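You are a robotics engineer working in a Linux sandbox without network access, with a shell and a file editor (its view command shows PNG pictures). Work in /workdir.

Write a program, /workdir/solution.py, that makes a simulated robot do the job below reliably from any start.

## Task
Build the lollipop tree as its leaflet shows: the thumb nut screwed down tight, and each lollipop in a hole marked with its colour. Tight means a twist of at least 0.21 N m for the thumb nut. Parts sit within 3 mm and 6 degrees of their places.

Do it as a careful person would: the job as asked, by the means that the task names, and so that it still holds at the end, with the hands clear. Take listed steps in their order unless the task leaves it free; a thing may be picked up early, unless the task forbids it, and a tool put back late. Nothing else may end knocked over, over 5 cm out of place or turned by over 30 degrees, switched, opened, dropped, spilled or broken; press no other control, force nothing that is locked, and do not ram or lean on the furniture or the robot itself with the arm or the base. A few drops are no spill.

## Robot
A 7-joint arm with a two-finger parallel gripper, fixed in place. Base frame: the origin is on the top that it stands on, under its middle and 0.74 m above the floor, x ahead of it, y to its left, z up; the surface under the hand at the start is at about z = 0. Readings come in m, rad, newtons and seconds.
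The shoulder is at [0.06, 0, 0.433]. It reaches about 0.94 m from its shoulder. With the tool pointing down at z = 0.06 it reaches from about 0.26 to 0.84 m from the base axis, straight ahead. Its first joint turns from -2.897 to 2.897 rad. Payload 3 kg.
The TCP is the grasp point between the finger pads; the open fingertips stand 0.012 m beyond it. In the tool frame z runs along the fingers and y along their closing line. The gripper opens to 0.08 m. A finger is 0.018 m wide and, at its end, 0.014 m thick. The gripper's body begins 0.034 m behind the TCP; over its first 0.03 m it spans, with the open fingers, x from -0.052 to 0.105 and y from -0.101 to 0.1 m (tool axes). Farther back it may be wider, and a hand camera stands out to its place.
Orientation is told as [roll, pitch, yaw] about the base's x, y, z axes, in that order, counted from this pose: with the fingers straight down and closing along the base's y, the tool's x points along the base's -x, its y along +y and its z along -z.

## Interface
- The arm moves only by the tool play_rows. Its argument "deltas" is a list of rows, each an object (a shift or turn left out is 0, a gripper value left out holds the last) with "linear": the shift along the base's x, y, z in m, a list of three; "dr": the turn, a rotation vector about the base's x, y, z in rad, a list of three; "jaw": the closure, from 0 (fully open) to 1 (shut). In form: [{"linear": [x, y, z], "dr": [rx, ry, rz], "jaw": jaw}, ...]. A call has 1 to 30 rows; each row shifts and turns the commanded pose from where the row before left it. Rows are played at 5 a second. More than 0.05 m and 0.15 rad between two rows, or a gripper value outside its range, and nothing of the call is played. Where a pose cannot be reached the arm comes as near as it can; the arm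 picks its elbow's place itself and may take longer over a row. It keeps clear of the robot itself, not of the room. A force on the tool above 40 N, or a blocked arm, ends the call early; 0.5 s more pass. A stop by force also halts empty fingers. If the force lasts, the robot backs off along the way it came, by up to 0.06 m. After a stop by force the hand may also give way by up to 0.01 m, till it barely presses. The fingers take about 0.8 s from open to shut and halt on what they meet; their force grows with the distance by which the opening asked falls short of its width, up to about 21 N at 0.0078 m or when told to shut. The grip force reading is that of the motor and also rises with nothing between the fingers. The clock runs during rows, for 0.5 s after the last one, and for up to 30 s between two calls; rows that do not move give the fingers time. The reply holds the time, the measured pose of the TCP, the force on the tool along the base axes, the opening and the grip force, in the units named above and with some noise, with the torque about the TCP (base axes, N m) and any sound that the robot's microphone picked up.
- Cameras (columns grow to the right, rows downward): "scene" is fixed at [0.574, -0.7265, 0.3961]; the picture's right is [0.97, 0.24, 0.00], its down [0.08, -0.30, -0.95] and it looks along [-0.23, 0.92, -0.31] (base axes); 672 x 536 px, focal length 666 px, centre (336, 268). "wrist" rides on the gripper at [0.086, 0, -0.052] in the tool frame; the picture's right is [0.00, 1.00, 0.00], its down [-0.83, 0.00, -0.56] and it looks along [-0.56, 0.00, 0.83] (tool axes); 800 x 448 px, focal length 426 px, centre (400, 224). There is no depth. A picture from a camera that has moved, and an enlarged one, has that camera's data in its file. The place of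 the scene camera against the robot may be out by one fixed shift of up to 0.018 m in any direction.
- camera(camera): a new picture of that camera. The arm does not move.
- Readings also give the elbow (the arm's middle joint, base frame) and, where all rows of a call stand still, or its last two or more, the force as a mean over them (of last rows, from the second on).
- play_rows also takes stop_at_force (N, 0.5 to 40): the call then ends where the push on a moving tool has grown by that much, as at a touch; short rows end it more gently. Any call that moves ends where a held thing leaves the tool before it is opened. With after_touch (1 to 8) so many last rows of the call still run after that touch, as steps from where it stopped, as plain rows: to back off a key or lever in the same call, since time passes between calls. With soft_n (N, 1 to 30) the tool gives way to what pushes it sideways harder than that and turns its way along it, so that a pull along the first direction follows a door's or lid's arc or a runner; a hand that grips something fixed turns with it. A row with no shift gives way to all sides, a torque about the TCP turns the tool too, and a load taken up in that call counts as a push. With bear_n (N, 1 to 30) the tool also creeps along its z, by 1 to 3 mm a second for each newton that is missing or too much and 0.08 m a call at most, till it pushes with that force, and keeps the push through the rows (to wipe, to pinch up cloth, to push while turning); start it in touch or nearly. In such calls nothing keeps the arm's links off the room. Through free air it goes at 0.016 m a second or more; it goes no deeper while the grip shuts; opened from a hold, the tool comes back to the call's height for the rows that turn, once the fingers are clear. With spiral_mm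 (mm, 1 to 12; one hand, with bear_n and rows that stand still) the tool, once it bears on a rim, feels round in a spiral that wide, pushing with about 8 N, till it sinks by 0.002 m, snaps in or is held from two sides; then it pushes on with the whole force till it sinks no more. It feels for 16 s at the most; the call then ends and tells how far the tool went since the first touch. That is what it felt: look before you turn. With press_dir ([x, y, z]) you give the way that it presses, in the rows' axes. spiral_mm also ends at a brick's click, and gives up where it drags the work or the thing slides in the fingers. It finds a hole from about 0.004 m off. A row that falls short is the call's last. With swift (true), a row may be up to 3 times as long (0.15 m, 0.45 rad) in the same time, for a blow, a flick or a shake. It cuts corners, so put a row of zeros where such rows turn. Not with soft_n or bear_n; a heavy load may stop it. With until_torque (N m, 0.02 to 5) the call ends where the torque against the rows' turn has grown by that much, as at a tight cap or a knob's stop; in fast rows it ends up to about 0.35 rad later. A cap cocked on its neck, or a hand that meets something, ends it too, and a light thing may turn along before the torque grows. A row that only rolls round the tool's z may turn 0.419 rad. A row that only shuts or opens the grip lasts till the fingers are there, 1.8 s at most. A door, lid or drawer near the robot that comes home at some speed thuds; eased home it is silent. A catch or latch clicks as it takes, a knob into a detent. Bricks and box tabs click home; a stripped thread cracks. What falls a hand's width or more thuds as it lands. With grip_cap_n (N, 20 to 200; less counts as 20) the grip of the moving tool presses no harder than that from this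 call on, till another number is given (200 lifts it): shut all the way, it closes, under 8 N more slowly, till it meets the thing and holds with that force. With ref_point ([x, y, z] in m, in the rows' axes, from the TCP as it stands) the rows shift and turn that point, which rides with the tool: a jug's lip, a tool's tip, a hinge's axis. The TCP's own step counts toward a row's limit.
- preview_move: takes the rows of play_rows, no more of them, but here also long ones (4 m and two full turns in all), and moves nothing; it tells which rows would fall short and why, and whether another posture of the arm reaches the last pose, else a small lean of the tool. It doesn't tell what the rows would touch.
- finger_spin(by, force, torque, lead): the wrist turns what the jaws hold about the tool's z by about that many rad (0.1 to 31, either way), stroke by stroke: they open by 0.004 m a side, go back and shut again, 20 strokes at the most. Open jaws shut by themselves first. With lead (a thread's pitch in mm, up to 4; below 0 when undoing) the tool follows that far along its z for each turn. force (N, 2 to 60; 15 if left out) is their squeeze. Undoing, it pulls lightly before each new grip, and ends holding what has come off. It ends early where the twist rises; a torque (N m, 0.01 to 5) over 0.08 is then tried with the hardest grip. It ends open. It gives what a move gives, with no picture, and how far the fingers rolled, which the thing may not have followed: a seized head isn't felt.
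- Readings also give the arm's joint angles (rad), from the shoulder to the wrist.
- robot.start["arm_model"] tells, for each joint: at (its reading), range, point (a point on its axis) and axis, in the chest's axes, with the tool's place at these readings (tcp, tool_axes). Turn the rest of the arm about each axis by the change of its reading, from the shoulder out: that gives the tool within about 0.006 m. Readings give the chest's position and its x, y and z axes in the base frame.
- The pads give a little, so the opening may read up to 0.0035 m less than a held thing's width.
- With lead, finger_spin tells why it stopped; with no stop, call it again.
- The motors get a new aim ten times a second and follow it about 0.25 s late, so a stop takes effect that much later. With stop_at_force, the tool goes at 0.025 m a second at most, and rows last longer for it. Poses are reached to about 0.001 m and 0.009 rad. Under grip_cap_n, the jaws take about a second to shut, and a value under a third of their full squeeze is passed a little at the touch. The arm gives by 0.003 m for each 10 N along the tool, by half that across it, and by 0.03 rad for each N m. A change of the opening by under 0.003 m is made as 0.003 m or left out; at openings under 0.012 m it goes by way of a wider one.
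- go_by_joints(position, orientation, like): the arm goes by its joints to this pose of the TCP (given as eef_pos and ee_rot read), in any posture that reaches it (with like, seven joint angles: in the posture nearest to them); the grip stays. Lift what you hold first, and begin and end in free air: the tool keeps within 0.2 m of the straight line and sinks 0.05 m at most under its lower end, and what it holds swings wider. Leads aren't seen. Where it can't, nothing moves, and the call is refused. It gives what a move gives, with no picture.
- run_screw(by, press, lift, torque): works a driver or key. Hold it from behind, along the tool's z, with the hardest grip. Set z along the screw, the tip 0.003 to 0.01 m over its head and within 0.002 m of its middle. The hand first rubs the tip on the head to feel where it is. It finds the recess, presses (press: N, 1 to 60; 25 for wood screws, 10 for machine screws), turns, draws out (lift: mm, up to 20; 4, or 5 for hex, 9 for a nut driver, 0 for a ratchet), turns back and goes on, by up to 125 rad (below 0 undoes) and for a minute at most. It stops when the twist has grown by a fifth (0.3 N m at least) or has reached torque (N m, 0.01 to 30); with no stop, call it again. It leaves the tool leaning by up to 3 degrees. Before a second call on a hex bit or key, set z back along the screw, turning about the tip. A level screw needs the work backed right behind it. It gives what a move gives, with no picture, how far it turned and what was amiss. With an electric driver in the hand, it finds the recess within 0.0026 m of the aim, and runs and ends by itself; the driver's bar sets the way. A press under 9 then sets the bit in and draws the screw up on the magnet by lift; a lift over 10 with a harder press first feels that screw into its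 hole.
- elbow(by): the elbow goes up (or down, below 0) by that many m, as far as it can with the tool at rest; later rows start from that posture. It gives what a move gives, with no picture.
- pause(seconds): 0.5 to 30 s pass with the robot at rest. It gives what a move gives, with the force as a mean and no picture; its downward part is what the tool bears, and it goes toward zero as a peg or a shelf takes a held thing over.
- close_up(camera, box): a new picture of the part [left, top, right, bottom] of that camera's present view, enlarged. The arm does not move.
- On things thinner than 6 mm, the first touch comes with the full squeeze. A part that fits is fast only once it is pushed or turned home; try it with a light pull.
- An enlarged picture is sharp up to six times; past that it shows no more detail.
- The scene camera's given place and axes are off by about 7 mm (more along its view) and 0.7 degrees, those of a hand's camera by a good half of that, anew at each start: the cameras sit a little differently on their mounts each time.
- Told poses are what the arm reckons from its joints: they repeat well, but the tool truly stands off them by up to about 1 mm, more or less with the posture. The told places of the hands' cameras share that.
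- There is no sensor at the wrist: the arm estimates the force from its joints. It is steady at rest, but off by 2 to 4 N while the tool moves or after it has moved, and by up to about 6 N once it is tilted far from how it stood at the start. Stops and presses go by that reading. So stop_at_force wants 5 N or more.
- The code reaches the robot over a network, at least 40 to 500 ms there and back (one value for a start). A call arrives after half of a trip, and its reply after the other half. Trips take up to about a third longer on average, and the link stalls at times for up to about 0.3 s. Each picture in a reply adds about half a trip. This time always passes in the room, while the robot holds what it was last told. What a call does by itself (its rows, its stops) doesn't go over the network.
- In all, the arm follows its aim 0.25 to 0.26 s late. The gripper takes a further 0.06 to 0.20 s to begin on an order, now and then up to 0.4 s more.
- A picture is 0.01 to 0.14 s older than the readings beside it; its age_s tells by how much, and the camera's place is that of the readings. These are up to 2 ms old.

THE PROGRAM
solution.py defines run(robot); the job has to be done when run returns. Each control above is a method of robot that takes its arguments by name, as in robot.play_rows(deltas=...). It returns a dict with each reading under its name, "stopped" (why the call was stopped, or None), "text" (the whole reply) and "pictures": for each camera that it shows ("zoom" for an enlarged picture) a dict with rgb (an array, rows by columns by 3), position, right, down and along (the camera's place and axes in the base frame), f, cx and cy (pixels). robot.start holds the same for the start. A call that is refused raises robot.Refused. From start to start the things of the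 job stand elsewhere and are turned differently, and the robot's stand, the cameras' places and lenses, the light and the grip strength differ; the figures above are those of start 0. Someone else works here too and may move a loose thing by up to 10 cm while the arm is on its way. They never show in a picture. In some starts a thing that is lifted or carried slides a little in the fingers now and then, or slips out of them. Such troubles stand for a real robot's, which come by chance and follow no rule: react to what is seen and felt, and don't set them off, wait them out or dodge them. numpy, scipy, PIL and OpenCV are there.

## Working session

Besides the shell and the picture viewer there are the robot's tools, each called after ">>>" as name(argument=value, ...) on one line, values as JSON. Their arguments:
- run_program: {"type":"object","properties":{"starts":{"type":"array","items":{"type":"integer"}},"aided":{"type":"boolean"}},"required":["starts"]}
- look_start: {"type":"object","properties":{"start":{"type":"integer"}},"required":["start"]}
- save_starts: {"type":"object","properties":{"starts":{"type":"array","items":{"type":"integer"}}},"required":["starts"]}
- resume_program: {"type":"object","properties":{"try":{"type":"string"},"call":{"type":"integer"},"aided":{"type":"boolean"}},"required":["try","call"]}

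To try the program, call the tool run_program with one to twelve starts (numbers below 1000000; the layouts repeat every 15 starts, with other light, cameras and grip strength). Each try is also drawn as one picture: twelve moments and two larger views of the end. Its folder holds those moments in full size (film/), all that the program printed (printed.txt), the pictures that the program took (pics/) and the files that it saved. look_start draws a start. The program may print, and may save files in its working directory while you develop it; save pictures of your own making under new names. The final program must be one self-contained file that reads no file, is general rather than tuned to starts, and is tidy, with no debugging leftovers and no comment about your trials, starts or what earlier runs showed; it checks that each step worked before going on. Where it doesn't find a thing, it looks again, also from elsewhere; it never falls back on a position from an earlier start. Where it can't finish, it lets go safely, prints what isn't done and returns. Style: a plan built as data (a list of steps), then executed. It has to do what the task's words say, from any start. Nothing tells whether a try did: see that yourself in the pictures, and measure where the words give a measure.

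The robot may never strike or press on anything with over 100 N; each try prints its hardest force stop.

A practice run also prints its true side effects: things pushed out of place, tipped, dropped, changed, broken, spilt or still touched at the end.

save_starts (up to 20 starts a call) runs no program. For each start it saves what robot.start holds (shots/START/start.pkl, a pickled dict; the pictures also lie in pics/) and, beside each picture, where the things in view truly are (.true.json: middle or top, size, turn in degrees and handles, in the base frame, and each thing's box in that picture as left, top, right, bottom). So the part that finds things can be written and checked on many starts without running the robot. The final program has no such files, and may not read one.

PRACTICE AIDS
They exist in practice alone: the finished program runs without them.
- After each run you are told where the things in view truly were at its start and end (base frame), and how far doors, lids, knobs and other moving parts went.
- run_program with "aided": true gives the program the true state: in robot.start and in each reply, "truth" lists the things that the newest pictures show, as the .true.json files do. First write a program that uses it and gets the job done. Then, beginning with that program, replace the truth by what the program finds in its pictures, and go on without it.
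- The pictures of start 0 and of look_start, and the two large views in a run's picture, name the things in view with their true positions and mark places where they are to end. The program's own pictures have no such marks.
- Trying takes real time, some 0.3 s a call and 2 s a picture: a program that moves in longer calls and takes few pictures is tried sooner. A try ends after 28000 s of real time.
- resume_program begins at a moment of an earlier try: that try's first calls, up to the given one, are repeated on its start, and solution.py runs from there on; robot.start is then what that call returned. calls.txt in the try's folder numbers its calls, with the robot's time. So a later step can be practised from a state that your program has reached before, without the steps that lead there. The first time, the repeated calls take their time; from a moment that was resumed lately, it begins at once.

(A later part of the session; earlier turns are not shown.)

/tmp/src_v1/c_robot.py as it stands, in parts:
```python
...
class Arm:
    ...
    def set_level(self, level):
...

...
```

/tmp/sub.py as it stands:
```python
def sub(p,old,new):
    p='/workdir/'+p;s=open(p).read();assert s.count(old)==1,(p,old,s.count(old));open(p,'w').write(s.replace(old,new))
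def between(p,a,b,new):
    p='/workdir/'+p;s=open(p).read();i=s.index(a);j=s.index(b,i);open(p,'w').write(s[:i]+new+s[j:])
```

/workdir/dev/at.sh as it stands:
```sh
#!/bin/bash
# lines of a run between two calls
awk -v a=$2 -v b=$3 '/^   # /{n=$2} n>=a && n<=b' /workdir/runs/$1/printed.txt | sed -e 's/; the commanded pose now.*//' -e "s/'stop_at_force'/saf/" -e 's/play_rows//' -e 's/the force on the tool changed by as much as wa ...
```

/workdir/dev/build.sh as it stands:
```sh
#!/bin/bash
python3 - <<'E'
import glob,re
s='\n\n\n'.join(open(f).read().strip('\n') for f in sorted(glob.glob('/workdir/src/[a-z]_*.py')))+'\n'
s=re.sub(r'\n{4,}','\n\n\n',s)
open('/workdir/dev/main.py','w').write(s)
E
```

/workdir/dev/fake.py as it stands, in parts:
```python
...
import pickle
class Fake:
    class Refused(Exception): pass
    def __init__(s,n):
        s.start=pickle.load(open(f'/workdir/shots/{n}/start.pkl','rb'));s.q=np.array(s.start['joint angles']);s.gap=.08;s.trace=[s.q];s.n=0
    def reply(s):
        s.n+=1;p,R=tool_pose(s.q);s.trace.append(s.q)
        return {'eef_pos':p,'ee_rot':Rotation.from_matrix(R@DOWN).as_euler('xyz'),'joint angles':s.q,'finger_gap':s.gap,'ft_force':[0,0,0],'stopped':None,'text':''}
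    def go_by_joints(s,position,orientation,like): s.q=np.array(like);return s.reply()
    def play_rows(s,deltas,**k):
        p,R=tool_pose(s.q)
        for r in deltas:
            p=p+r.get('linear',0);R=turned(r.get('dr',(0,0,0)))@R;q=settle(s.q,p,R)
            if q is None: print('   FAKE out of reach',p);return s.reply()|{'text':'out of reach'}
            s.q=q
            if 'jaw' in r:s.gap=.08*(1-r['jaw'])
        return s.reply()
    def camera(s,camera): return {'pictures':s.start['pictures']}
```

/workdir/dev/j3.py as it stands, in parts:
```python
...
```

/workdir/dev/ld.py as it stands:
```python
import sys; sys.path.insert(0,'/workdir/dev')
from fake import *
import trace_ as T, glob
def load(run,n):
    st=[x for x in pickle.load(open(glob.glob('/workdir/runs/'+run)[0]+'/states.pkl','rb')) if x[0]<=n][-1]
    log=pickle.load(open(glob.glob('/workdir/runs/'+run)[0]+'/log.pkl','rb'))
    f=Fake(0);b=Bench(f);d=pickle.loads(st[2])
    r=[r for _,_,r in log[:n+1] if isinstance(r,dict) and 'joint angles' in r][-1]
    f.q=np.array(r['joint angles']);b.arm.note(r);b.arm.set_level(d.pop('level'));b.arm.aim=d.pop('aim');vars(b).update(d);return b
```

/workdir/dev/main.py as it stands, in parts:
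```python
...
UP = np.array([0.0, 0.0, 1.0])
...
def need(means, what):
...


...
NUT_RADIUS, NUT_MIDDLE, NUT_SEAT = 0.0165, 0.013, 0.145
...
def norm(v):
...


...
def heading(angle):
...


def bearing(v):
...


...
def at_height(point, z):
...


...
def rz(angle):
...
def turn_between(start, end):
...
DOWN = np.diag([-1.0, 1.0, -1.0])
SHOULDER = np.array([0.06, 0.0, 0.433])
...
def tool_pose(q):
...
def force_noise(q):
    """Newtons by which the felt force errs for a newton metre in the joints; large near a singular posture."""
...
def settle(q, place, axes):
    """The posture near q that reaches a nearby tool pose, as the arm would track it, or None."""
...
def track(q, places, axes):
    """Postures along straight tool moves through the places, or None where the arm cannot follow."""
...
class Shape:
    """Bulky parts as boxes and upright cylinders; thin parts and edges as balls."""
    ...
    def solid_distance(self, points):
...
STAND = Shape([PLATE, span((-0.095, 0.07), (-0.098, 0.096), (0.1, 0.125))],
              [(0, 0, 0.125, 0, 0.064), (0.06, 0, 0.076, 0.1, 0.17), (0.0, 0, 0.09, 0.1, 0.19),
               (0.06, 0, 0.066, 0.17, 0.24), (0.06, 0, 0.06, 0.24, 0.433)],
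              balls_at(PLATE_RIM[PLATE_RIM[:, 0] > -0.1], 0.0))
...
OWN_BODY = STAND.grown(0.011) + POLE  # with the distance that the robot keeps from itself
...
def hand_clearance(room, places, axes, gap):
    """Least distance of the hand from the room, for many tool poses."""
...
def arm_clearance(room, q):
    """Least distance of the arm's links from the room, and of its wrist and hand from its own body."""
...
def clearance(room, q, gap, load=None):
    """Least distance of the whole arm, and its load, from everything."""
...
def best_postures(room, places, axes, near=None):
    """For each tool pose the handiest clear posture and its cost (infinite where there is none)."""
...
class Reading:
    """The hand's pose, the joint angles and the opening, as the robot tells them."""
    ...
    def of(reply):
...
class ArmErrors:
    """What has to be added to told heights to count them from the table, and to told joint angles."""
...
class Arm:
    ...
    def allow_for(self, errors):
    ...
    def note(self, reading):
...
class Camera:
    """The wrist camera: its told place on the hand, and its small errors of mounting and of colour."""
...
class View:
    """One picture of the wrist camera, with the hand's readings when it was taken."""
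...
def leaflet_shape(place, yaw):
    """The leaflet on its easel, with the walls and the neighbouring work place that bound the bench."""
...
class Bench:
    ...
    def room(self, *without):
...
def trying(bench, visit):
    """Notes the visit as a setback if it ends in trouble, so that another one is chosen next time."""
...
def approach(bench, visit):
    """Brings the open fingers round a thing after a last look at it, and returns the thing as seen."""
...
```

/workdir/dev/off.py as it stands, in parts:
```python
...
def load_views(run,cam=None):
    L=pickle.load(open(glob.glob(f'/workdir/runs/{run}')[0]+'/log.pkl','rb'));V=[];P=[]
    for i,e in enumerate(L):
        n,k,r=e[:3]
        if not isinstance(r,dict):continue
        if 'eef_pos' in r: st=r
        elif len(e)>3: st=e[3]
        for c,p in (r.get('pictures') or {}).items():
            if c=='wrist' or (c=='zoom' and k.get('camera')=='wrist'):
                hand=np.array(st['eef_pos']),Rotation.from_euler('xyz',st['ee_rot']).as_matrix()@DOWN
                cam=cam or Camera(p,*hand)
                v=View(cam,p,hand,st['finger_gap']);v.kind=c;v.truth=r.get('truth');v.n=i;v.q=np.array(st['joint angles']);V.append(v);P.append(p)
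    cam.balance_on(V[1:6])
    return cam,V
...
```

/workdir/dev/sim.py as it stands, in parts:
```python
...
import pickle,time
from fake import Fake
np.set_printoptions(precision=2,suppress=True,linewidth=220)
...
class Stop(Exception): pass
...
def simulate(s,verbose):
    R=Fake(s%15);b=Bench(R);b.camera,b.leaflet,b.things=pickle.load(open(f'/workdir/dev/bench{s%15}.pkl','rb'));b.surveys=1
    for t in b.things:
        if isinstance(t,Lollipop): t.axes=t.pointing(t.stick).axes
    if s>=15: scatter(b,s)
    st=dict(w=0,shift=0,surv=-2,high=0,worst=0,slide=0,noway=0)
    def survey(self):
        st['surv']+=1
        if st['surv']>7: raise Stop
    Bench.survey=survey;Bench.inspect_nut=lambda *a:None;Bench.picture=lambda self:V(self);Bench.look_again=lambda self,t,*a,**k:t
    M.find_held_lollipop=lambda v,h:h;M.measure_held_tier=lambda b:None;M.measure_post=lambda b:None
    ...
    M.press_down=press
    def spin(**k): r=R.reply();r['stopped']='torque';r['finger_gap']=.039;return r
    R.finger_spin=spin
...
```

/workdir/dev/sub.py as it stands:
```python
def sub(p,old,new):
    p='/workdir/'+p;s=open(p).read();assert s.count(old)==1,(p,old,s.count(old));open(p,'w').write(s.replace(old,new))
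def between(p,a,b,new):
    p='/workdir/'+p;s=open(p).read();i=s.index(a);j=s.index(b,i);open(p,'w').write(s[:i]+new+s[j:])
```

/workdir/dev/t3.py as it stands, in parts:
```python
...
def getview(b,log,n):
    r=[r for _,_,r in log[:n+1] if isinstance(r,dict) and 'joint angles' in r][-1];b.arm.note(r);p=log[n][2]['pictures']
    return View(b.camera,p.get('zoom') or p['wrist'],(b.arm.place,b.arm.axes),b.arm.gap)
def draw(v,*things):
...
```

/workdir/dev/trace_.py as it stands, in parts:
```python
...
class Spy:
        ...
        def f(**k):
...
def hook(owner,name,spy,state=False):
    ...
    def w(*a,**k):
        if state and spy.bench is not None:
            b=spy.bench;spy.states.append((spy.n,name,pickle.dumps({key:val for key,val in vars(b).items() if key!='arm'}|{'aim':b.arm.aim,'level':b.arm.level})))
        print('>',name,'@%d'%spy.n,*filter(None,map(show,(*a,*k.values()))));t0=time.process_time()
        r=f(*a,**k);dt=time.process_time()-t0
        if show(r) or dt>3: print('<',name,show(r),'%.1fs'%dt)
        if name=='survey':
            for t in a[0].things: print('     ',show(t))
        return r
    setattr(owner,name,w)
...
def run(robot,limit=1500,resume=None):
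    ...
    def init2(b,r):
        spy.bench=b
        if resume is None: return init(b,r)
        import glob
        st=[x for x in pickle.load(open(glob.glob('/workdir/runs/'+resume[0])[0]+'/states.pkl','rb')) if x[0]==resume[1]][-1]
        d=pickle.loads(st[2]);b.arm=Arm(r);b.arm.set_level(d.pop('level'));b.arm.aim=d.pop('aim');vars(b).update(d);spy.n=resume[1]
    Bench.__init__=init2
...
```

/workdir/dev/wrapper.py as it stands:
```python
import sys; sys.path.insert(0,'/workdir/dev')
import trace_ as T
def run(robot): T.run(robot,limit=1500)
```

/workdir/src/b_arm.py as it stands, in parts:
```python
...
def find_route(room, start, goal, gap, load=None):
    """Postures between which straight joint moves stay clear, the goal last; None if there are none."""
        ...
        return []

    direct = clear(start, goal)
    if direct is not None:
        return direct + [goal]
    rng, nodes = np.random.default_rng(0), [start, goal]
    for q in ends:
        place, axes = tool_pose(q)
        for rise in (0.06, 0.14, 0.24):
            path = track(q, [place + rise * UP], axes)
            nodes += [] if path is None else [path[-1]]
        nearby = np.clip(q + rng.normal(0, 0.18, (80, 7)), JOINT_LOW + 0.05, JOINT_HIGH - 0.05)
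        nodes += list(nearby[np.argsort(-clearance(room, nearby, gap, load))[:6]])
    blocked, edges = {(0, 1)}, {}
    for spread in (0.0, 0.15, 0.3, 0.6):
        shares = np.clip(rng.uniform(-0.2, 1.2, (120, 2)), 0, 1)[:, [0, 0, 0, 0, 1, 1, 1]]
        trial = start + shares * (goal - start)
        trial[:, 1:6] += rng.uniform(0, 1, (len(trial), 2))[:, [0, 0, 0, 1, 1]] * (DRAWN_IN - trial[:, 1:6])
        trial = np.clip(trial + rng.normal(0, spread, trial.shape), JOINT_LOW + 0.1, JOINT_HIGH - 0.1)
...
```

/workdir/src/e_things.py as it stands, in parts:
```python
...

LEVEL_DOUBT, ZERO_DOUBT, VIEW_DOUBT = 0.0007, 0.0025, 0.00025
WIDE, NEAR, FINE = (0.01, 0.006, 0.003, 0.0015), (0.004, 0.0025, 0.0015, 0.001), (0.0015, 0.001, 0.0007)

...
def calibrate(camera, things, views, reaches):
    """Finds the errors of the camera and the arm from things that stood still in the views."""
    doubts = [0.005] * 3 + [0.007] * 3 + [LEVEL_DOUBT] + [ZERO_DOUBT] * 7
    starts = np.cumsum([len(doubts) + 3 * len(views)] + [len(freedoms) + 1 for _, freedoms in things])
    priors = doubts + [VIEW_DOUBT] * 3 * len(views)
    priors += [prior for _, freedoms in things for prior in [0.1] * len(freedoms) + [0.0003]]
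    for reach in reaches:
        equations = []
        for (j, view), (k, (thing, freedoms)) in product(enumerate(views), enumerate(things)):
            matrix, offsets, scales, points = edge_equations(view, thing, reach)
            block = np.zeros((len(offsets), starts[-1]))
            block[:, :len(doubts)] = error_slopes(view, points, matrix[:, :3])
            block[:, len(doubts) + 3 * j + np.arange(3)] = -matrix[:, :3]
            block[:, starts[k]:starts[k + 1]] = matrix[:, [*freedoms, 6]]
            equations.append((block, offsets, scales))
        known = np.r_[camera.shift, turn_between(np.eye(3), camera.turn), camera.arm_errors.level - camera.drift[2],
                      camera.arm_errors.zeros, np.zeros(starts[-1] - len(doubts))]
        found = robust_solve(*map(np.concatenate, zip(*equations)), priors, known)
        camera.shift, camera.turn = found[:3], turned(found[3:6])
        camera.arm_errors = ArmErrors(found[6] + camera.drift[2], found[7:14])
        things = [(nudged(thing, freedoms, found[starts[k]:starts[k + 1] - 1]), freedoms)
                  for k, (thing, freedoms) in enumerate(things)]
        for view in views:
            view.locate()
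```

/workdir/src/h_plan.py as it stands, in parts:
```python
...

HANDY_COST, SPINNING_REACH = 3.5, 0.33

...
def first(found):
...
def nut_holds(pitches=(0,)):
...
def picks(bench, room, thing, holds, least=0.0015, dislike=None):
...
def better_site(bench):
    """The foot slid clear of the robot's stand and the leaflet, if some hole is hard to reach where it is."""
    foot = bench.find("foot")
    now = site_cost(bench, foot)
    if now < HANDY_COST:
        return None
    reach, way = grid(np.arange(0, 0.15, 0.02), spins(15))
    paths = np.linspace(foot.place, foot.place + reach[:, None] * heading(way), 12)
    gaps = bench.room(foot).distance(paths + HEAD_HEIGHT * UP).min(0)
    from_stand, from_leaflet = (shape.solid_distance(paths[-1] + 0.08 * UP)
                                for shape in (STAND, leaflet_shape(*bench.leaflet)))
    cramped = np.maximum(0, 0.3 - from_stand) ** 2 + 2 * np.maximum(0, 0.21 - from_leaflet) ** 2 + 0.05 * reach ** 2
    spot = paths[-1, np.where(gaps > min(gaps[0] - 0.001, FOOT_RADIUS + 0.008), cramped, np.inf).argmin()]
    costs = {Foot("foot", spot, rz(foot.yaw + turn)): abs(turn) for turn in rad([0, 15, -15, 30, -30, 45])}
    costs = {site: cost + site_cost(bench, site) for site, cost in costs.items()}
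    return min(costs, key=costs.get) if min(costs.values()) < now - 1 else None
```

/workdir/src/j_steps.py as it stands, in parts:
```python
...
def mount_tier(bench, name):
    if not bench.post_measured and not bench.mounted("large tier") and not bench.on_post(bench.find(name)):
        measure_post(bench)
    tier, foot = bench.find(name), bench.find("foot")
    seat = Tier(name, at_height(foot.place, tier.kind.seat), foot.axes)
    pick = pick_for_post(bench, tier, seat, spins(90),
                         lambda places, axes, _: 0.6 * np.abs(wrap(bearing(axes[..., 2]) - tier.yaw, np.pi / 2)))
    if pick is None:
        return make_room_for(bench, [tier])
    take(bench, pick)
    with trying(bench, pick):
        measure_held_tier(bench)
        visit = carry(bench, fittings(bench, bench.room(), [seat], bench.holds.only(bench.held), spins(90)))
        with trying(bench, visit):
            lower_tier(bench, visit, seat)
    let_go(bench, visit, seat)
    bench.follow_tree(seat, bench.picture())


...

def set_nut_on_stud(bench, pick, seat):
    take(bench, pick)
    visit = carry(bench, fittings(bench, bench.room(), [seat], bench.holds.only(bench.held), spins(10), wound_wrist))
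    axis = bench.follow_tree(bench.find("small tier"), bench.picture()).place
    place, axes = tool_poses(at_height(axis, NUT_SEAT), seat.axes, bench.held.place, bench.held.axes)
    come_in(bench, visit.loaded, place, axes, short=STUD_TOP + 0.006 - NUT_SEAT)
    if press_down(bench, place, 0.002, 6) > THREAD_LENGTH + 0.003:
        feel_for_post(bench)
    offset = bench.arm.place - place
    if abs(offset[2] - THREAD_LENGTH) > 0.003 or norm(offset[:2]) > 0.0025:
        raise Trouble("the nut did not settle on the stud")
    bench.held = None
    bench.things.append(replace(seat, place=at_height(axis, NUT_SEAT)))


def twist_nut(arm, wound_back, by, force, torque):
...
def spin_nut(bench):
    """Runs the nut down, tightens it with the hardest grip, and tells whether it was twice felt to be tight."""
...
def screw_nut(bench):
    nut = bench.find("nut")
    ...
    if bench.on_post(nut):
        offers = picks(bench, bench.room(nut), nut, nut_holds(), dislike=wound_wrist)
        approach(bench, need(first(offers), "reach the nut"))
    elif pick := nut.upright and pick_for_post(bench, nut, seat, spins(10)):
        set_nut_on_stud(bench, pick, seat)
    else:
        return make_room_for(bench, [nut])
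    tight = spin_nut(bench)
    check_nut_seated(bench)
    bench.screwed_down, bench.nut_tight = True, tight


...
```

```bash
cd /workdir/dev; export OMP_NUM_THREADS=1 OPENBLAS_NUM_THREADS=1; python3 - <<'E'
from sub import *
sub('src/e_things.py','LEVEL_DOUBT, ZERO_DOUBT, VIEW_DOUBT = 0.0007, 0.0025, 0.00025\n','')
sub('src/e_things.py','[LEVEL_DOUBT] + [ZERO_DOUBT] * 7','[0.0006] + [0.0025] * 7')
sub('src/e_things.py','[VIEW_DOUBT]','[0.0002]')
# dev tools
sub('dev/off.py',"""                hand=np.array(st['eef_pos']),Rotation.from_euler('xyz',st['ee_rot']).as_matrix()@DOWN
                cam=cam or Camera(p,*hand)
                v=View(cam,p,hand,st['finger_gap'])""","""                cam=cam or Camera(p,Reading.of(st))
                v=View(cam,p,Reading.of(st))""")
sub('dev/ld.py',"b.arm.note(r);b.arm.set_level(d.pop('level'));","b.arm.note(Reading.of(r));fix(d['camera']);d.pop('level',0);b.arm.allow_for(d['camera'].arm_errors);")
sub('dev/fake.py',"class Fake:","def fix(cam):\n    if not hasattr(cam,'arm_errors'): cam.arm_errors=ArmErrors(cam.level)\nclass Fake:")
sub('dev/t3.py',"b.arm.note(r);","b.arm.note(Reading.of(r));")
sub('dev/t3.py',"(b.arm.place,b.arm.axes),b.arm.gap)","b.arm.reading)")
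s=open('trace_.py').read().replace(",'level':b.arm.level","").replace("b.arm.set_level(d.pop('level'));","d.pop('level',0);c=d['camera'];c.arm_errors=getattr(c,'arm_errors',None) or ArmErrors(c.level);b.arm.allow_for(c.arm_errors);")
s=s.replace("        if name=='survey':\n","        if name=='survey':\n            c=a[0].camera;print('      camera',c.shift*1e3,turn_between(np.eye(3),c.turn)*1e3,c.arm_errors.level*1e3,c.arm_errors.zeros*1e3)\n")
open('trace_.py','w').write(s)
E
./build.sh; cat > s1.py <<'E'
from fake import *
np.set_printoptions(precision=3,suppress=True,linewidth=220)
for s in range(15):
    cam,lf,th=pickle.load(open(f'bench{s}.pkl','rb'));f=[t for t in th if t.name=='foot'][0]
    p=at_height(f.place,.165);r=norm((p-SHOULDER)[:2])
    q,c=best_postures(Shape(),p[None],(rz(bearing(p-SHOULDER)+1.75+.6)@DOWN)[None])
    print(s,f.place,'r %.3f'%r,'stand %.3f leaflet %.3f'%(STAND.solid_distance(at_height(p,.08)),leaflet_shape(*lf).solid_distance(at_height(p,.08))),q[0],'noise %.1f'%force_noise(q[0]))
for r in np.arange(.3,.46,.01):
    q=settle([0,.2,0,2.7,0,.25,-1.7],np.array([.06+r,0,.165]),rz(2.5)@DOWN);print('%.2f'%r,q,'%.1f'%force_noise(q))
E
python3 s1.py
```

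```text
0 [0.271 0.173 0.   ] r 0.273 stand 0.123 leaflet 0.223 [ 1.137  0.311 -0.601  2.602 -2.575 -0.329  0.122] noise 13.1
1 [ 0.224 -0.267  0.   ] r 0.313 stand 0.156 leaflet 0.262 [ 0.655  0.598 -1.314  2.84   1.374  0.589 -3.274] noise 13.8
2 [ 0.282 -0.205  0.   ] r 0.302 stand 0.153 leaflet 0.207 [-0.322  0.365 -0.556  2.502 -2.603 -0.376  0.181] noise 10.6
3 [ 0.317 -0.16   0.   ] r 0.303 stand 0.172 leaflet 0.420 [-0.132  0.367 -0.557  2.499 -2.602 -0.378  0.181] noise 10.6
4 [ 0.386 -0.06   0.   ] r 0.331 stand 0.238 leaflet 0.223 [ 1.453  0.667 -1.298  2.787  1.378  0.652 -3.274] noise 12.0
5 [0.455 0.005 0.   ] r 0.395 stand 0.307 leaflet 0.168 [-0.013  0.19   0.021  2.726 -0.018  0.226 -2.337] noise 7.0
6 [ 0.32 -0.26  0.  ] r 0.368 stand 0.215 leaflet 0.221 [-0.813  0.145  0.023  2.809 -0.018  0.188 -2.337] noise 7.4
7 [0.394 0.092 0.   ] r 0.347 stand 0.246 leaflet 0.319 [ 0.238  0.109  0.026  2.874 -0.018  0.159 -2.337] noise 7.8
8 [ 0.408 -0.032  0.   ] r 0.349 stand 0.260 leaflet 0.268 [-0.122  0.113  0.026  2.867 -0.018  0.162 -2.337] noise 7.8
9 [ 0.303 -0.219  0.   ] r 0.327 stand 0.178 leaflet 0.233 [ 0.909  0.649 -1.302  2.801  1.376  0.636 -3.274] noise 12.4
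10 [0.422 0.016 0.   ] r 0.362 stand 0.274 leaflet 0.228 [ 0.015  0.135  0.024  2.827 -0.018  0.18  -2.337] noise 7.5
11 [ 0.289 -0.265  0.   ] r 0.350 stand 0.194 leaflet 0.247 [-0.89   0.115  0.025  2.863 -0.018  0.164 -2.337] noise 7.8
12 [ 0.293 -0.16   0.   ] r 0.282 stand 0.147 leaflet 0.249 [-0.146  0.33  -0.603  2.574 -2.567 -0.345  0.122] noise 12.4
13 [0.413 0.034 0.   ] r 0.355 stand 0.265 leaflet 0.223 [ 0.066  0.123  0.025  2.849 -0.018  0.17  -2.337] noise 7.7
14 [0.354 0.098 0.   ] r 0.310 stand 0.206 leaflet 0.351 [ 2.005  0.585 -1.318  2.851  1.374  0.577 -3.274] noise 14.3
0.30 [-0.162  0.033  0.147  3.012 -0.049  0.097 -2.466] 14.6
0.31 [-0.164  0.049  0.145  2.982 -0.065  0.11  -2.455] 13.1
0.32 [-0.165  0.066  0.143  2.953 -0.076  0.124 -2.447] 11.9
0.33 [-0.165  0.083  0.141  2.923 -0.085  0.137 -2.44 ] 10.9
0.34 [-0.165  0.1    0.14   2.893 -0.093  0.151 -2.435] 10.1
0.35 [-0.165  0.116  0.139  2.863 -0.098  0.164 -2.43 ] 9.5
0.36 [-0.164  0.133  0.138  2.832 -0.104  0.178 -2.425] 9.0
0.37 [-0.164  0.15   0.137  2.802 -0.108  0.192 -2.422] 8.6
0.38 [-0.164  0.167  0.137  2.771 -0.111  0.206 -2.42 ] 8.2
0.39 [-0.163  0.184  0.137  2.74  -0.114  0.22  -2.417] 7.9
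0.40 [-0.163  0.201  0.137  2.709 -0.117  0.235 -2.415] 7.6
0.41 [-0.162  0.218  0.137  2.678 -0.119  0.249 -2.413] 7.4
0.42 [-0.162  0.235  0.136  2.647 -0.121  0.264 -2.412] 7.2
0.43 [-0.161  0.252  0.136  2.615 -0.123  0.279 -2.41 ] 7.0
0.44 [-0.161  0.269  0.136  2.583 -0.125  0.294 -2.409] 6.9
0.45 [-0.16   0.287  0.136  2.55  -0.127  0.309 -2.408] 6.8
0.46 [-0.159  0.305  0.137  2.518 -0.129  0.324 -2.407] 6.6
```

```bash
cd /workdir/dev; export OMP_NUM_THREADS=1 OPENBLAS_NUM_THREADS=1; python3 j3.py 041_start109 296 303 | cut -c1-330; ./at.sh 041_start99 48 53; ./at.sh 041_start99 203 212 220
```

```text
296 play_rows [-0.972  0.616  1.016  2.529  1.96  -0.565 -3.653] [-0.016  0.007  1.567] [0.14 0.17 0.02]
297 finger_spin [-0.916  0.602  0.963  2.478  2.032 -0.553 -2.428] [-0.011 -0.016  0.272] [-0.07  0.01 -0.04]
      ['mean force: [1.3, -1.18, 0.33]', 'fingers rolled: 1.292', 'strokes: 2']
298 play_rows [-0.916  0.602  0.963  2.478  2.032 -0.553 -2.428] [-0.011 -0.016  0.272] [-0.06  0.03 -0.06]
299 play_rows [-0.915  0.62   0.955  2.452  2.072 -0.572 -3.386] [0.    0.002 1.18 ] [0.12 0.07 0.16]
300 play_rows [-0.93   0.625  0.974  2.468  2.047 -0.571 -3.639] [-0.002 -0.003  1.459] [ 0.18  0.15 -0.11]
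301 finger_spin [-0.929  0.602  0.974  2.505  2.018 -0.546 -3.569] [-0.01  -0.001  1.435] [-0.12  0.29  0.  ]
      ['mean force: [-0.09, 1.09, 0.24]', 'fingers rolled: 0.017', 'strokes: 2', 'stopped: the twist at the wrist rose to the torque asked for']
302 play_rows [-0.929  0.602  0.974  2.505  2.018 -0.546 -3.569] [-0.01  -0.001  1.435] [-0.13  0.33 -0.02]
303 play_rows [-1.005  0.576  1.059  2.503  2.089 -0.583 -3.63 ] [-0.014  0.002  1.428] [-0.06  0.23 -0.13]
   # 48  {saf: 8, 'rows': 4} t94 [ 0.1014 -0.6496  0.0178] F [-0.4  0.9 -0.4] g 0.025 
> let_go @48 green [ 0.1    -0.6493  0.0139] c2.0 gap42 a74 f0 off[0 0 3] legs1/1 green [ 0.1    -0.6493  0.0129]>[-0.991  0.    -0.137]
   # 49  {'rows': 1, 'jaw': 0.47} t95 [ 0.1007 -0.6489  0.0177] F [-1.1  0.6  0.5] g 0.0419 
   # 50  {'rows': 4} t96 [ 0.1096 -0.6486  0.0864] F [-1.  -0.2 -0.4] g 0.0419 
< put_down green [ 0.1    -0.6493  0.0129]>[-0.991  0.    -0.137] 0.4s
   # 51 camera
> look_again @51 green [ 0.1    -0.6493  0.0129]>[-0.991  0.    -0.137] 0.01 ; 0.006 ; 0.003 ; 0.0015
< look_again green [ 0.1    -0.6491  0.0129]>[-0.991  0.007 -0.137] 0.0s
< make_room_for  4.8s
===== room round the foot @51
> make_room_for @51
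> shift @51 yellow [ 0.1749 -0.1605  0.0129] c1.3 gap22 a90 f0 off[-40   0   8] legs1/1
> take @51 yellow [ 0.1749 -0.1605  0.0129] c1.3 gap22 a90 f0 off[-40   0   8] legs1/1
> approach @51 yellow [ 0.1749 -0.1605  0.0129] c1.3 gap22 a90 f0 off[-40   0   8] legs1/1
   # 52  {'rows': 1, 'jaw': 0.73} t100 [ 0.1094 -0.6491  0.0866] F [-1.3  0.1  0. ] g 0.0218 
room round the foot: there is no way to get there; looking again
===== the parts found @52
> abandon @52
   # 53  {'rows': 7} t108 [ 0.1099 -0.6488  0.2475] F [-1.  -0.4 -1.1] g 0.0218 
> survey @53
   # 203  {'rows': 1, 'jaw': 0.25} t386 [ 0.3209 -0.3208  0.1142] F [-3.6  1.2 -1.6] g 0.0602 
   # 204 go_by_joints {} t387 [ 0.3203 -0.3212  0.174 ] F [-3.4  1.4 -0.4] g 0.0602 
   # 205 go_by_joints {} t389 [ 0.1004 -0.4365  0.0758] F [-2.8  1.1 -1.3] g 0.0602 
   # 206 camera
> look_again @206 small tier [ 0.1139 -0.3792  0.    ] yaw-12.8 tilt0.0
< look_again small tier [ 0.113 -0.38   0.   ] yaw-12.8 tilt0.0 0.1s
   # 207  {saf: 8, 'rows': 3} t393 [ 0.113  -0.3796  0.0388] F [-3.4 -0.1 -1.2] g 0.0602 
< approach small tier [ 0.113 -0.38   0.   ] yaw-12.8 tilt0.0 0.3s
   # 208  {'rows': 1, 'jaw': 1.0} t394 [ 0.1129 -0.3798  0.0388] F [-3.4  0.1 -1. ] g 0.031 
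   # 209  {'rows': 5} t395 [ 0.1129 -0.3799  0.1009] F [-2.9  1.5 -0.1] g 0.0 stopped in row 4: the held thing left the tool; the commanded pose is now the measured one
the small tier on the post: the hand was stopped on its way out; looking again
===== the parts found @209
   # 210  {'rows': 1} t396 [ 0.1128 -0.3795  0.1192] F [-2.8  0.9 -0.8] g 0.0 
> abandon @210
   # 211  {'rows': 7} t398 [ 0.1134 -0.3798  0.2795] F [-3.3  1.3 -2.5] g 0.0 
> survey @211
   # 212 go_by_joints {} t400 [ 0.1669 -0.2914  0.3491] F [-1.5 -1.6  0.3] g 0.0 
```

```bash
cd /workdir/dev; export OMP_NUM_THREADS=1 OPENBLAS_NUM_THREADS=1; python3 - <<'E'
from sub import *
sub('src/h_plan.py','3.5, 0.33','3.5, 0.345')
sub('src/h_plan.py','''    cramped = np.maximum(0, 0.3 - from_stand) ** 2 + 2 * np.maximum(0, 0.21 - from_leaflet) ** 2 + 0.05 * reach ** 2
''','''    from_shoulder = norm((paths[-1] - SHOULDER)[:, :2])
    cramped = (np.maximum(0, 0.3 - from_stand) ** 2 + 2 * np.maximum(0, 0.21 - from_leaflet) ** 2
               + 4 * np.maximum(0, SPINNING_REACH + 0.02 - from_shoulder) ** 2 + 0.05 * reach ** 2)
''')
sub('src/j_steps.py','''    bench.things.append(replace(seat, place=at_height(axis, NUT_SEAT)))
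''','''    bench.things.append(replace(seat, place=at_height(axis, NUT_SEAT)))
    return visit
''')
sub('src/j_steps.py','''        offers = picks(bench, bench.room(nut), nut, nut_holds(), dislike=wound_wrist)
        approach(bench, need(first(offers), "reach the nut"))
''','''        visit = need(first(picks(bench, bench.room(nut), nut, nut_holds(), dislike=wound_wrist)), "reach the nut")
        approach(bench, visit)
''')
sub('src/j_steps.py','        set_nut_on_stud(bench, pick, seat)\n','        visit = set_nut_on_stud(bench, pick, seat)\n')
sub('src/j_steps.py','    tight = spin_nut(bench)\n','    with trying(bench, visit):\n        tight = spin_nut(bench)\n')
sub('dev/sim.py',"b.surveys=1\n","b.surveys=1;fix(b.camera)\n")
sub('dev/sim.py',"from fake import Fake","from fake import Fake,fix")
sub('dev/sim.py',"def spin(**k): r=R.reply();","M.check_nut_seated=lambda b:None\n    def spin(**k): st['r']=norm((b.arm.place-SHOULDER)[:2]);st['q2']=R.q[1];st['q5']=R.q[4];st['q7']=R.q[6];r=R.reply();")
E
./build.sh; (timeout 560 python3 sim.py 1 4 0 2 9 12 7 > /tmp/s1.txt 2>&1 & timeout 560 python3 sim.py 1 1 3 14 8 11 6 > /tmp/s2.txt 2>&1; wait); grep -hv "shift [a-z]" /tmp/s1.txt /tmp/s2.txt
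```

```text
   4 slide [ 0.39 -0.06  0.  ] [ 0.44 -0.03  0.  ] 6.2 -> 1.4
The tree is built.
4 ok shift 10 surv 0 high 6 worst 0.767 slide 1 noway 1 r 0.379 q2 0.151 q5 -0.092 q7 -1.76 calls 281 112s
   0 slide [0.27 0.17 0.  ] [0.35 0.17 0.  ] 20.0 -> 4.8
   0 slide [0.35 0.17 0.  ] [0.37 0.18 0.  ] 4.8 -> 1.7
The tree is built.
0 ok shift 9 surv 0 high 4 worst 0.863 slide 2 noway 0 r 0.359 q2 0.115 q5 -0.0445 q7 -2.4 calls 282 123s
   2 slide [ 0.28 -0.2   0.  ] [ 0.3  -0.28  0.  ] 20.0 -> 1.4
   2 take green [ 0.26 -0.44  0.01] c5.3 gap32 a0 f64 off[-6  0  9] legs1/1
The tree is built.
2 ok shift 7 surv 0 high 5 worst 1.07 slide 1 noway 0 r 0.372 q2 0.146 q5 -0.201 q7 -1.59 calls 244 69s
room round the foot: there is no way to get there; looking again
   9 slide [ 0.3  -0.22  0.  ] [ 0.35 -0.26  0.  ] 20.0 -> 1.3
The tree is built.
9 ok shift 7 surv 1 high 4 worst 0.983 slide 1 noway 2 r 0.387 q2 0.166 q5 -0.123 q7 -1.7 calls 250 76s
   12 slide [ 0.29 -0.16  0.  ] [ 0.33 -0.18  0.  ] 20.0 -> 8.1
   12 slide [ 0.33 -0.18  0.  ] [ 0.37 -0.22  0.  ] 8.1 -> 1.5
   12 take yellow [ 0.45 -0.37  0.01] c5.4 gap32 a59 f55 off[6 0 9] legs1/1
The tree is built.
12 ok shift 8 surv 0 high 7 worst 0.854 slide 2 noway 0 r 0.381 q2 0.156 q5 -0.118 q7 -1.58 calls 271 75s
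   7 slide [0.39 0.09 0.  ] [0.45 0.09 0.  ] 5.0 -> 1.3
The tree is built.
7 ok shift 7 surv 0 high 6 worst 0.792 slide 1 noway 0 r 0.405 q2 0.205 q5 -0.225 q7 -1.53 calls 246 62s
   1 slide [ 0.22 -0.27  0.  ] [ 0.28 -0.32  0.  ] 20.0 -> 1.3
The tree is built.
1 ok shift 6 surv 0 high 4 worst 0.806 slide 1 noway 0 r 0.392 q2 0.174 q5 -0.119 q7 -1.76 calls 251 93s
   3 slide [ 0.32 -0.16  0.  ] [ 0.44 -0.16  0.  ] 11.9 -> 1.0
The tree is built.
3 ok shift 7 surv 0 high 6 worst 0.819 slide 1 noway 0 r 0.41 q2 0.212 q5 -0.211 q7 -1.64 calls 267 72s
Traceback (most recent call last):
  File "/workdir/dev/sim.py", line 73, in <module>
    for s in map(int,sys.argv[2:]): simulate(s,int(sys.argv[1]))
                                    ~~~~~~~~^^^^^^^^^^^^^^^^^^^^
  File "/workdir/dev/sim.py", line 64, in simulate
    try: M.run(R)
         ~~~~~^^^
  File "/workdir/dev/main.py", line 2695, in run
    step.act(bench)
    ~~~~~~~~^^^^^^^
  File "/workdir/dev/main.py", line 2397, in empty_block
    views = bench.look_closely(lollipop, lollipop.place + 0.04 * lollipop.stick, 0.06)
  File "/workdir/dev/main.py", line 1749, in look_closely
    views.append(self.zoom(view, target + circle(radius)))
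                 ~~~~~~~~~^^^^^^^^^^^^^^^^^^^^^^^^^^^^^^^
  File "/workdir/dev/main.py", line 1674, in zoom
    pixels = view.project(points)
             ^^^^^^^^^^^^
AttributeError: 'V' object has no attribute 'project'
```

```bash
cd /workdir/dev; export OMP_NUM_THREADS=1 OPENBLAS_NUM_THREADS=1; cat > s2.py <<'E'
from fake import *
import time
np.set_printoptions(precision=3,suppress=True,linewidth=220)
for s in (9,4):
    room,a,b,gap,load=pickle.load(open(f'/tmp/route{s}.pkl','rb'))
    print(len(room.boxes),len(room.drums),a,b,tool_pose(a)[0],tool_pose(b)[0],tool_pose(b)[1][:,2],clearance(room,np.array([a,b]),gap,load),arm_clearance(room,np.array([a,b])),gap,load is None)
    for q in (a,b):
        p,R=tool_pose(q)
        for rise in (.03,.06,.14,.24):
            t=track(q,[p+rise*UP],R);print('  ',rise,None if t is None else (t[-1],clearance(room,t,gap,load).min(),clearance(room,t,gap,load)[-1]))
E
python3 s2.py;  timeout 500 python3 sim.py 1 8 11 6 | grep -v "shift [a-z]"
```

```text
8 8 [-1.331  0.868 -0.159  1.728 -0.004  0.568 -1.432] [-0.832  0.408 -0.247  2.949 -0.677 -0.098 -2.748] [ 0.107 -0.649  0.086] [ 0.209 -0.196  0.084] [-0.093  0.094 -0.991] [0.045 0.025] (array([0.09 , 0.037]), array([0.206, 0.045])) 0.022 True
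   0.03 (array([-1.325,  0.8  , -0.166,  1.759, -0.009,  0.605, -1.434]), np.float64(0.04502210426330566), np.float64(0.04511693525314331))
   0.06 (array([-1.319,  0.736, -0.172,  1.782, -0.014,  0.647, -1.437]), np.float64(0.04502210426330566), np.float64(0.04511371660232544))
   0.14 (array([-1.304,  0.581, -0.189,  1.807, -0.03 ,  0.776, -1.442]), np.float64(0.04502210426330566), np.float64(0.05894374135136604))
   0.24 (array([-1.291,  0.428, -0.203,  1.767, -0.049,  0.967, -1.449]), np.float64(0.04502210426330566), np.float64(0.1436223875284195))
   0.03 (array([-1.025,  0.238, -0.077,  3.001, -0.665,  0.036, -2.789]), np.float64(0.025286184728145596), np.float64(0.02892955961823463))
   0.06 None
   0.14 None
   0.24 None
8 18 [ 0.501  1.149 -0.578  1.486 -0.59   0.338 -1.377] [-2.206  0.883  1.124  2.903 -2.33   0.142  0.595] [ 0.811 -0.005  0.098] [ 0.357 -0.032  0.209] [ 0.545  0.315 -0.777] [0.044 0.009] (array([0.075, 0.108]), array([0.221, 0.004])) 0.0256 False
   0.03 (array([ 0.511,  1.076, -0.58 ,  1.534, -0.596,  0.353, -1.405]), np.float64(0.04378040912747383), np.float64(0.05532454732060432))
   0.06 (array([ 0.518,  1.006, -0.582,  1.574, -0.601,  0.372, -1.436]), np.float64(0.04378040912747383), np.float64(0.05962340769767761))
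   0.14 (array([ 0.533,  0.832, -0.581,  1.644, -0.604,  0.447, -1.525]), np.float64(0.04378040912747383), np.float64(0.05962340769767761))
   0.24 (array([ 0.543,  0.648, -0.574,  1.662, -0.589,  0.576, -1.649]), np.float64(0.04378040912747383), np.float64(0.05962340769767761))
   0.03 (array([-2.287,  0.74 ,  1.281,  2.936, -2.211,  0.028,  0.601]), np.float64(0.0015533709739238497), np.float64(0.0015533709739238497))
   0.06 (array([-2.424,  0.554,  1.503,  2.955, -2.097, -0.144,  0.628]), np.float64(-0.05028978938370967), np.float64(-0.05028978938370967))
   0.14 (array([-2.86 ,  0.498,  2.241,  2.784, -2.582, -0.434,  1.52 ]), np.float64(-0.07057712663905255), np.float64(0.07180697876214981))
   0.24 None
The tree is built.
8 ok shift 6 surv 0 high 6 worst 0.921 slide 0 noway 0 r 0.349 q2 0.0985 q5 -0.0313 q7 -1.81 calls 238 60s
   11 slide [ 0.29 -0.27  0.  ] [ 0.33 -0.33  0.  ] 6.8 -> 1.3
The tree is built.
11 ok shift 7 surv 0 high 5 worst 0.67 slide 1 noway 0 r 0.429 q2 0.238 q5 -0.0946 q7 -1.87 calls 260 73s
   6 slide [ 0.32 -0.26  0.  ] [ 0.34 -0.34  0.  ] 4.5 -> 1.4
The tree is built.
6 ok shift 9 surv 0 high 3 worst 1.03 slide 1 noway 0 r 0.439 q2 0.266 q5 -0.228 q7 -1.58 calls 265 76s
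```

```bash
cd /workdir/dev; export OMP_NUM_THREADS=1 OPENBLAS_NUM_THREADS=1; python3 - <<'E'
from sub import *
sub('src/b_arm.py','''        for rise in (0.06, 0.14, 0.24):
            path = track(q, [place + rise * UP], axes)
''','''        for rise, outward in ((0.06, 0), (0.14, 0), (0.24, 0), (0.04, 0.08), (0.16, 0.14)):
            path = track(q, [place + rise * UP + outward * heading(bearing(place - SHOULDER))], axes)
''')
E
./build.sh; cat > s2.py <<'E'
from fake import *
import time
np.set_printoptions(precision=3,suppress=True,linewidth=220)
for s in (9,4):
    a=pickle.load(open(f'/tmp/route{s}.pkl','rb'));t=time.time();r=find_route(*a);print(s,None if r is None else tool_pose(np.array(r))[0],time.time()-t)
E
python3 s2.py; cp wrapper.py ../solution.py
```

```text
9 None 4.047281265258789
4 None 5.461096286773682
```

```bash
cd /workdir/dev; export OMP_NUM_THREADS=1 OPENBLAS_NUM_THREADS=1; cat > s3.py <<'E'
from fake import *
np.set_printoptions(precision=3,suppress=True,linewidth=220)
room,a,b,gap,load=pickle.load(open('/tmp/route9.pkl','rb'))
p,R=tool_pose(b)
for rise,o in ((.04,.08),(.16,.14),(.03,.04),(.08,.08)):
    t=track(b,[p+rise*UP+o*heading(bearing(p-SHOULDER))],R)
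    if t is None: print(None);continue
    q=np.linspace(b,t[-1],12);print(t[-1],clearance(room,q,gap,load),*arm_clearance(room,q),hand_clearance(room,*tool_pose(q),gap),hand_clearance(OWN_BODY,*tool_pose(q),gap),sep='\n   ')
for x in room.drums: print(np.array(x))
for x in room.boxes: print(x[0],x[1])
E
python3 s3.py
```

```text
[-1.284  0.266  0.256  2.808 -0.453  0.227 -2.937]
   [ 0.025  0.024  0.018  0.013  0.006  0.001 -0.004 -0.009 -0.013 -0.014 -0.01  -0.004]
   [0.037 0.034 0.031 0.029 0.029 0.029 0.031 0.033 0.037 0.042 0.047 0.053]
   [0.045 0.053 0.061 0.064 0.067 0.07  0.073 0.076 0.078 0.08  0.082 0.084]
   [ 0.025  0.024  0.018  0.013  0.006  0.001 -0.004 -0.009 -0.013 -0.014 -0.01  -0.004]
   [0.037 0.043 0.05  0.057 0.065 0.072 0.08  0.089 0.097 0.105 0.114 0.122]
[-1.406 -0.068  0.498  2.682  0.027  0.652 -3.287]
   [ 0.025  0.016  0.003 -0.007 -0.006  0.01   0.027  0.045  0.056  0.068  0.082  0.096]
   [0.037 0.033 0.035 0.043 0.055 0.07  0.087 0.105 0.123 0.142 0.158 0.151]
   [0.045 0.061 0.068 0.073 0.077 0.081 0.084 0.088 0.091 0.095 0.098 0.102]
   [ 0.025  0.016  0.003 -0.007 -0.006  0.01   0.027  0.045  0.056  0.068  0.082  0.096]
   [0.037 0.054 0.073 0.093 0.113 0.133 0.153 0.173 0.192 0.208 0.222 0.236]
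[-1.183  0.266  0.114  2.901 -0.571  0.124 -2.852]
   [0.025 0.025 0.025 0.022 0.02  0.017 0.015 0.013 0.01  0.009 0.006 0.004]
   [0.037 0.036 0.035 0.034 0.034 0.034 0.035 0.036 0.037 0.039 0.042 0.044]
   [0.045 0.049 0.053 0.058 0.059 0.06  0.062 0.063 0.064 0.065 0.066 0.067]
   [0.025 0.025 0.025 0.022 0.02  0.017 0.015 0.013 0.01  0.009 0.006 0.004]
   [0.037 0.041 0.045 0.049 0.053 0.057 0.062 0.066 0.071 0.075 0.08  0.084]
[-1.405  0.094  0.444  2.855 -0.191  0.338 -3.129]
   [ 0.025  0.023  0.017  0.011  0.007  0.001 -0.001 -0.001  0.008  0.016  0.021  0.026]
   [0.037 0.034 0.033 0.034 0.037 0.042 0.048 0.055 0.063 0.071 0.08  0.089]
   [0.045 0.056 0.061 0.064 0.067 0.069 0.07  0.071 0.073 0.074 0.075 0.076]
   [ 0.025  0.023  0.017  0.011  0.007  0.001 -0.001 -0.001  0.008  0.016  0.021  0.026]
   [0.037 0.046 0.056 0.066 0.077 0.087 0.098 0.108 0.118 0.128 0.138 0.147]
[ 0.303 -0.219  0.01   0.     0.145]
[ 0.303 -0.219  0.004  0.     0.158]
[ 0.303 -0.219  0.066  0.     0.016]
[ 0.303 -0.219  0.022  0.     0.035]
[ 0.25  -0.03   0.09   0.     0.019]
[ 0.25  -0.03   0.017  0.     0.06 ]
[ 0.113 -0.379  0.05   0.     0.019]
[ 0.113 -0.379  0.016  0.     0.05 ]
[ 0.594 -0.22   0.131] [0.21  0.148 0.002]
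[ 0.689 -0.22   0.131] [0.21  0.03  0.131]
[ 0.604 -0.22   0.125] [0.21  0.14  0.012]
[ 1.121 -0.22   1.5  ] [3.    0.402 1.5  ]
[0.7  1.07 1.5 ] [0.71  0.825 1.5  ]
[ 0.698 -1.51   0.11 ] [0.71  0.825 0.11 ]
[ 0.374 -0.469  0.014] [0.11  0.055 0.014]
[ 0.439 -0.009  0.014] [0.11  0.028 0.014]
```

```bash
cd /workdir/dev; export OMP_NUM_THREADS=1 OPENBLAS_NUM_THREADS=1; python3 - <<'E'
from sub import *
sub('src/b_arm.py','''        for rise, outward in ((0.06, 0), (0.14, 0), (0.24, 0), (0.04, 0.08), (0.16, 0.14)):
            path = track(q, [place + rise * UP + outward * heading(bearing(place - SHOULDER))], axes)
''','''        for rise in (0.06, 0.14, 0.24):
            path = track(q, [place + rise * UP], axes)
''')
E
./build.sh; python3 lint.py | head -3; cp wrapper.py ../solution.py
```

```text
unused tops ['run']
dups []
shadow move ['shift']
```

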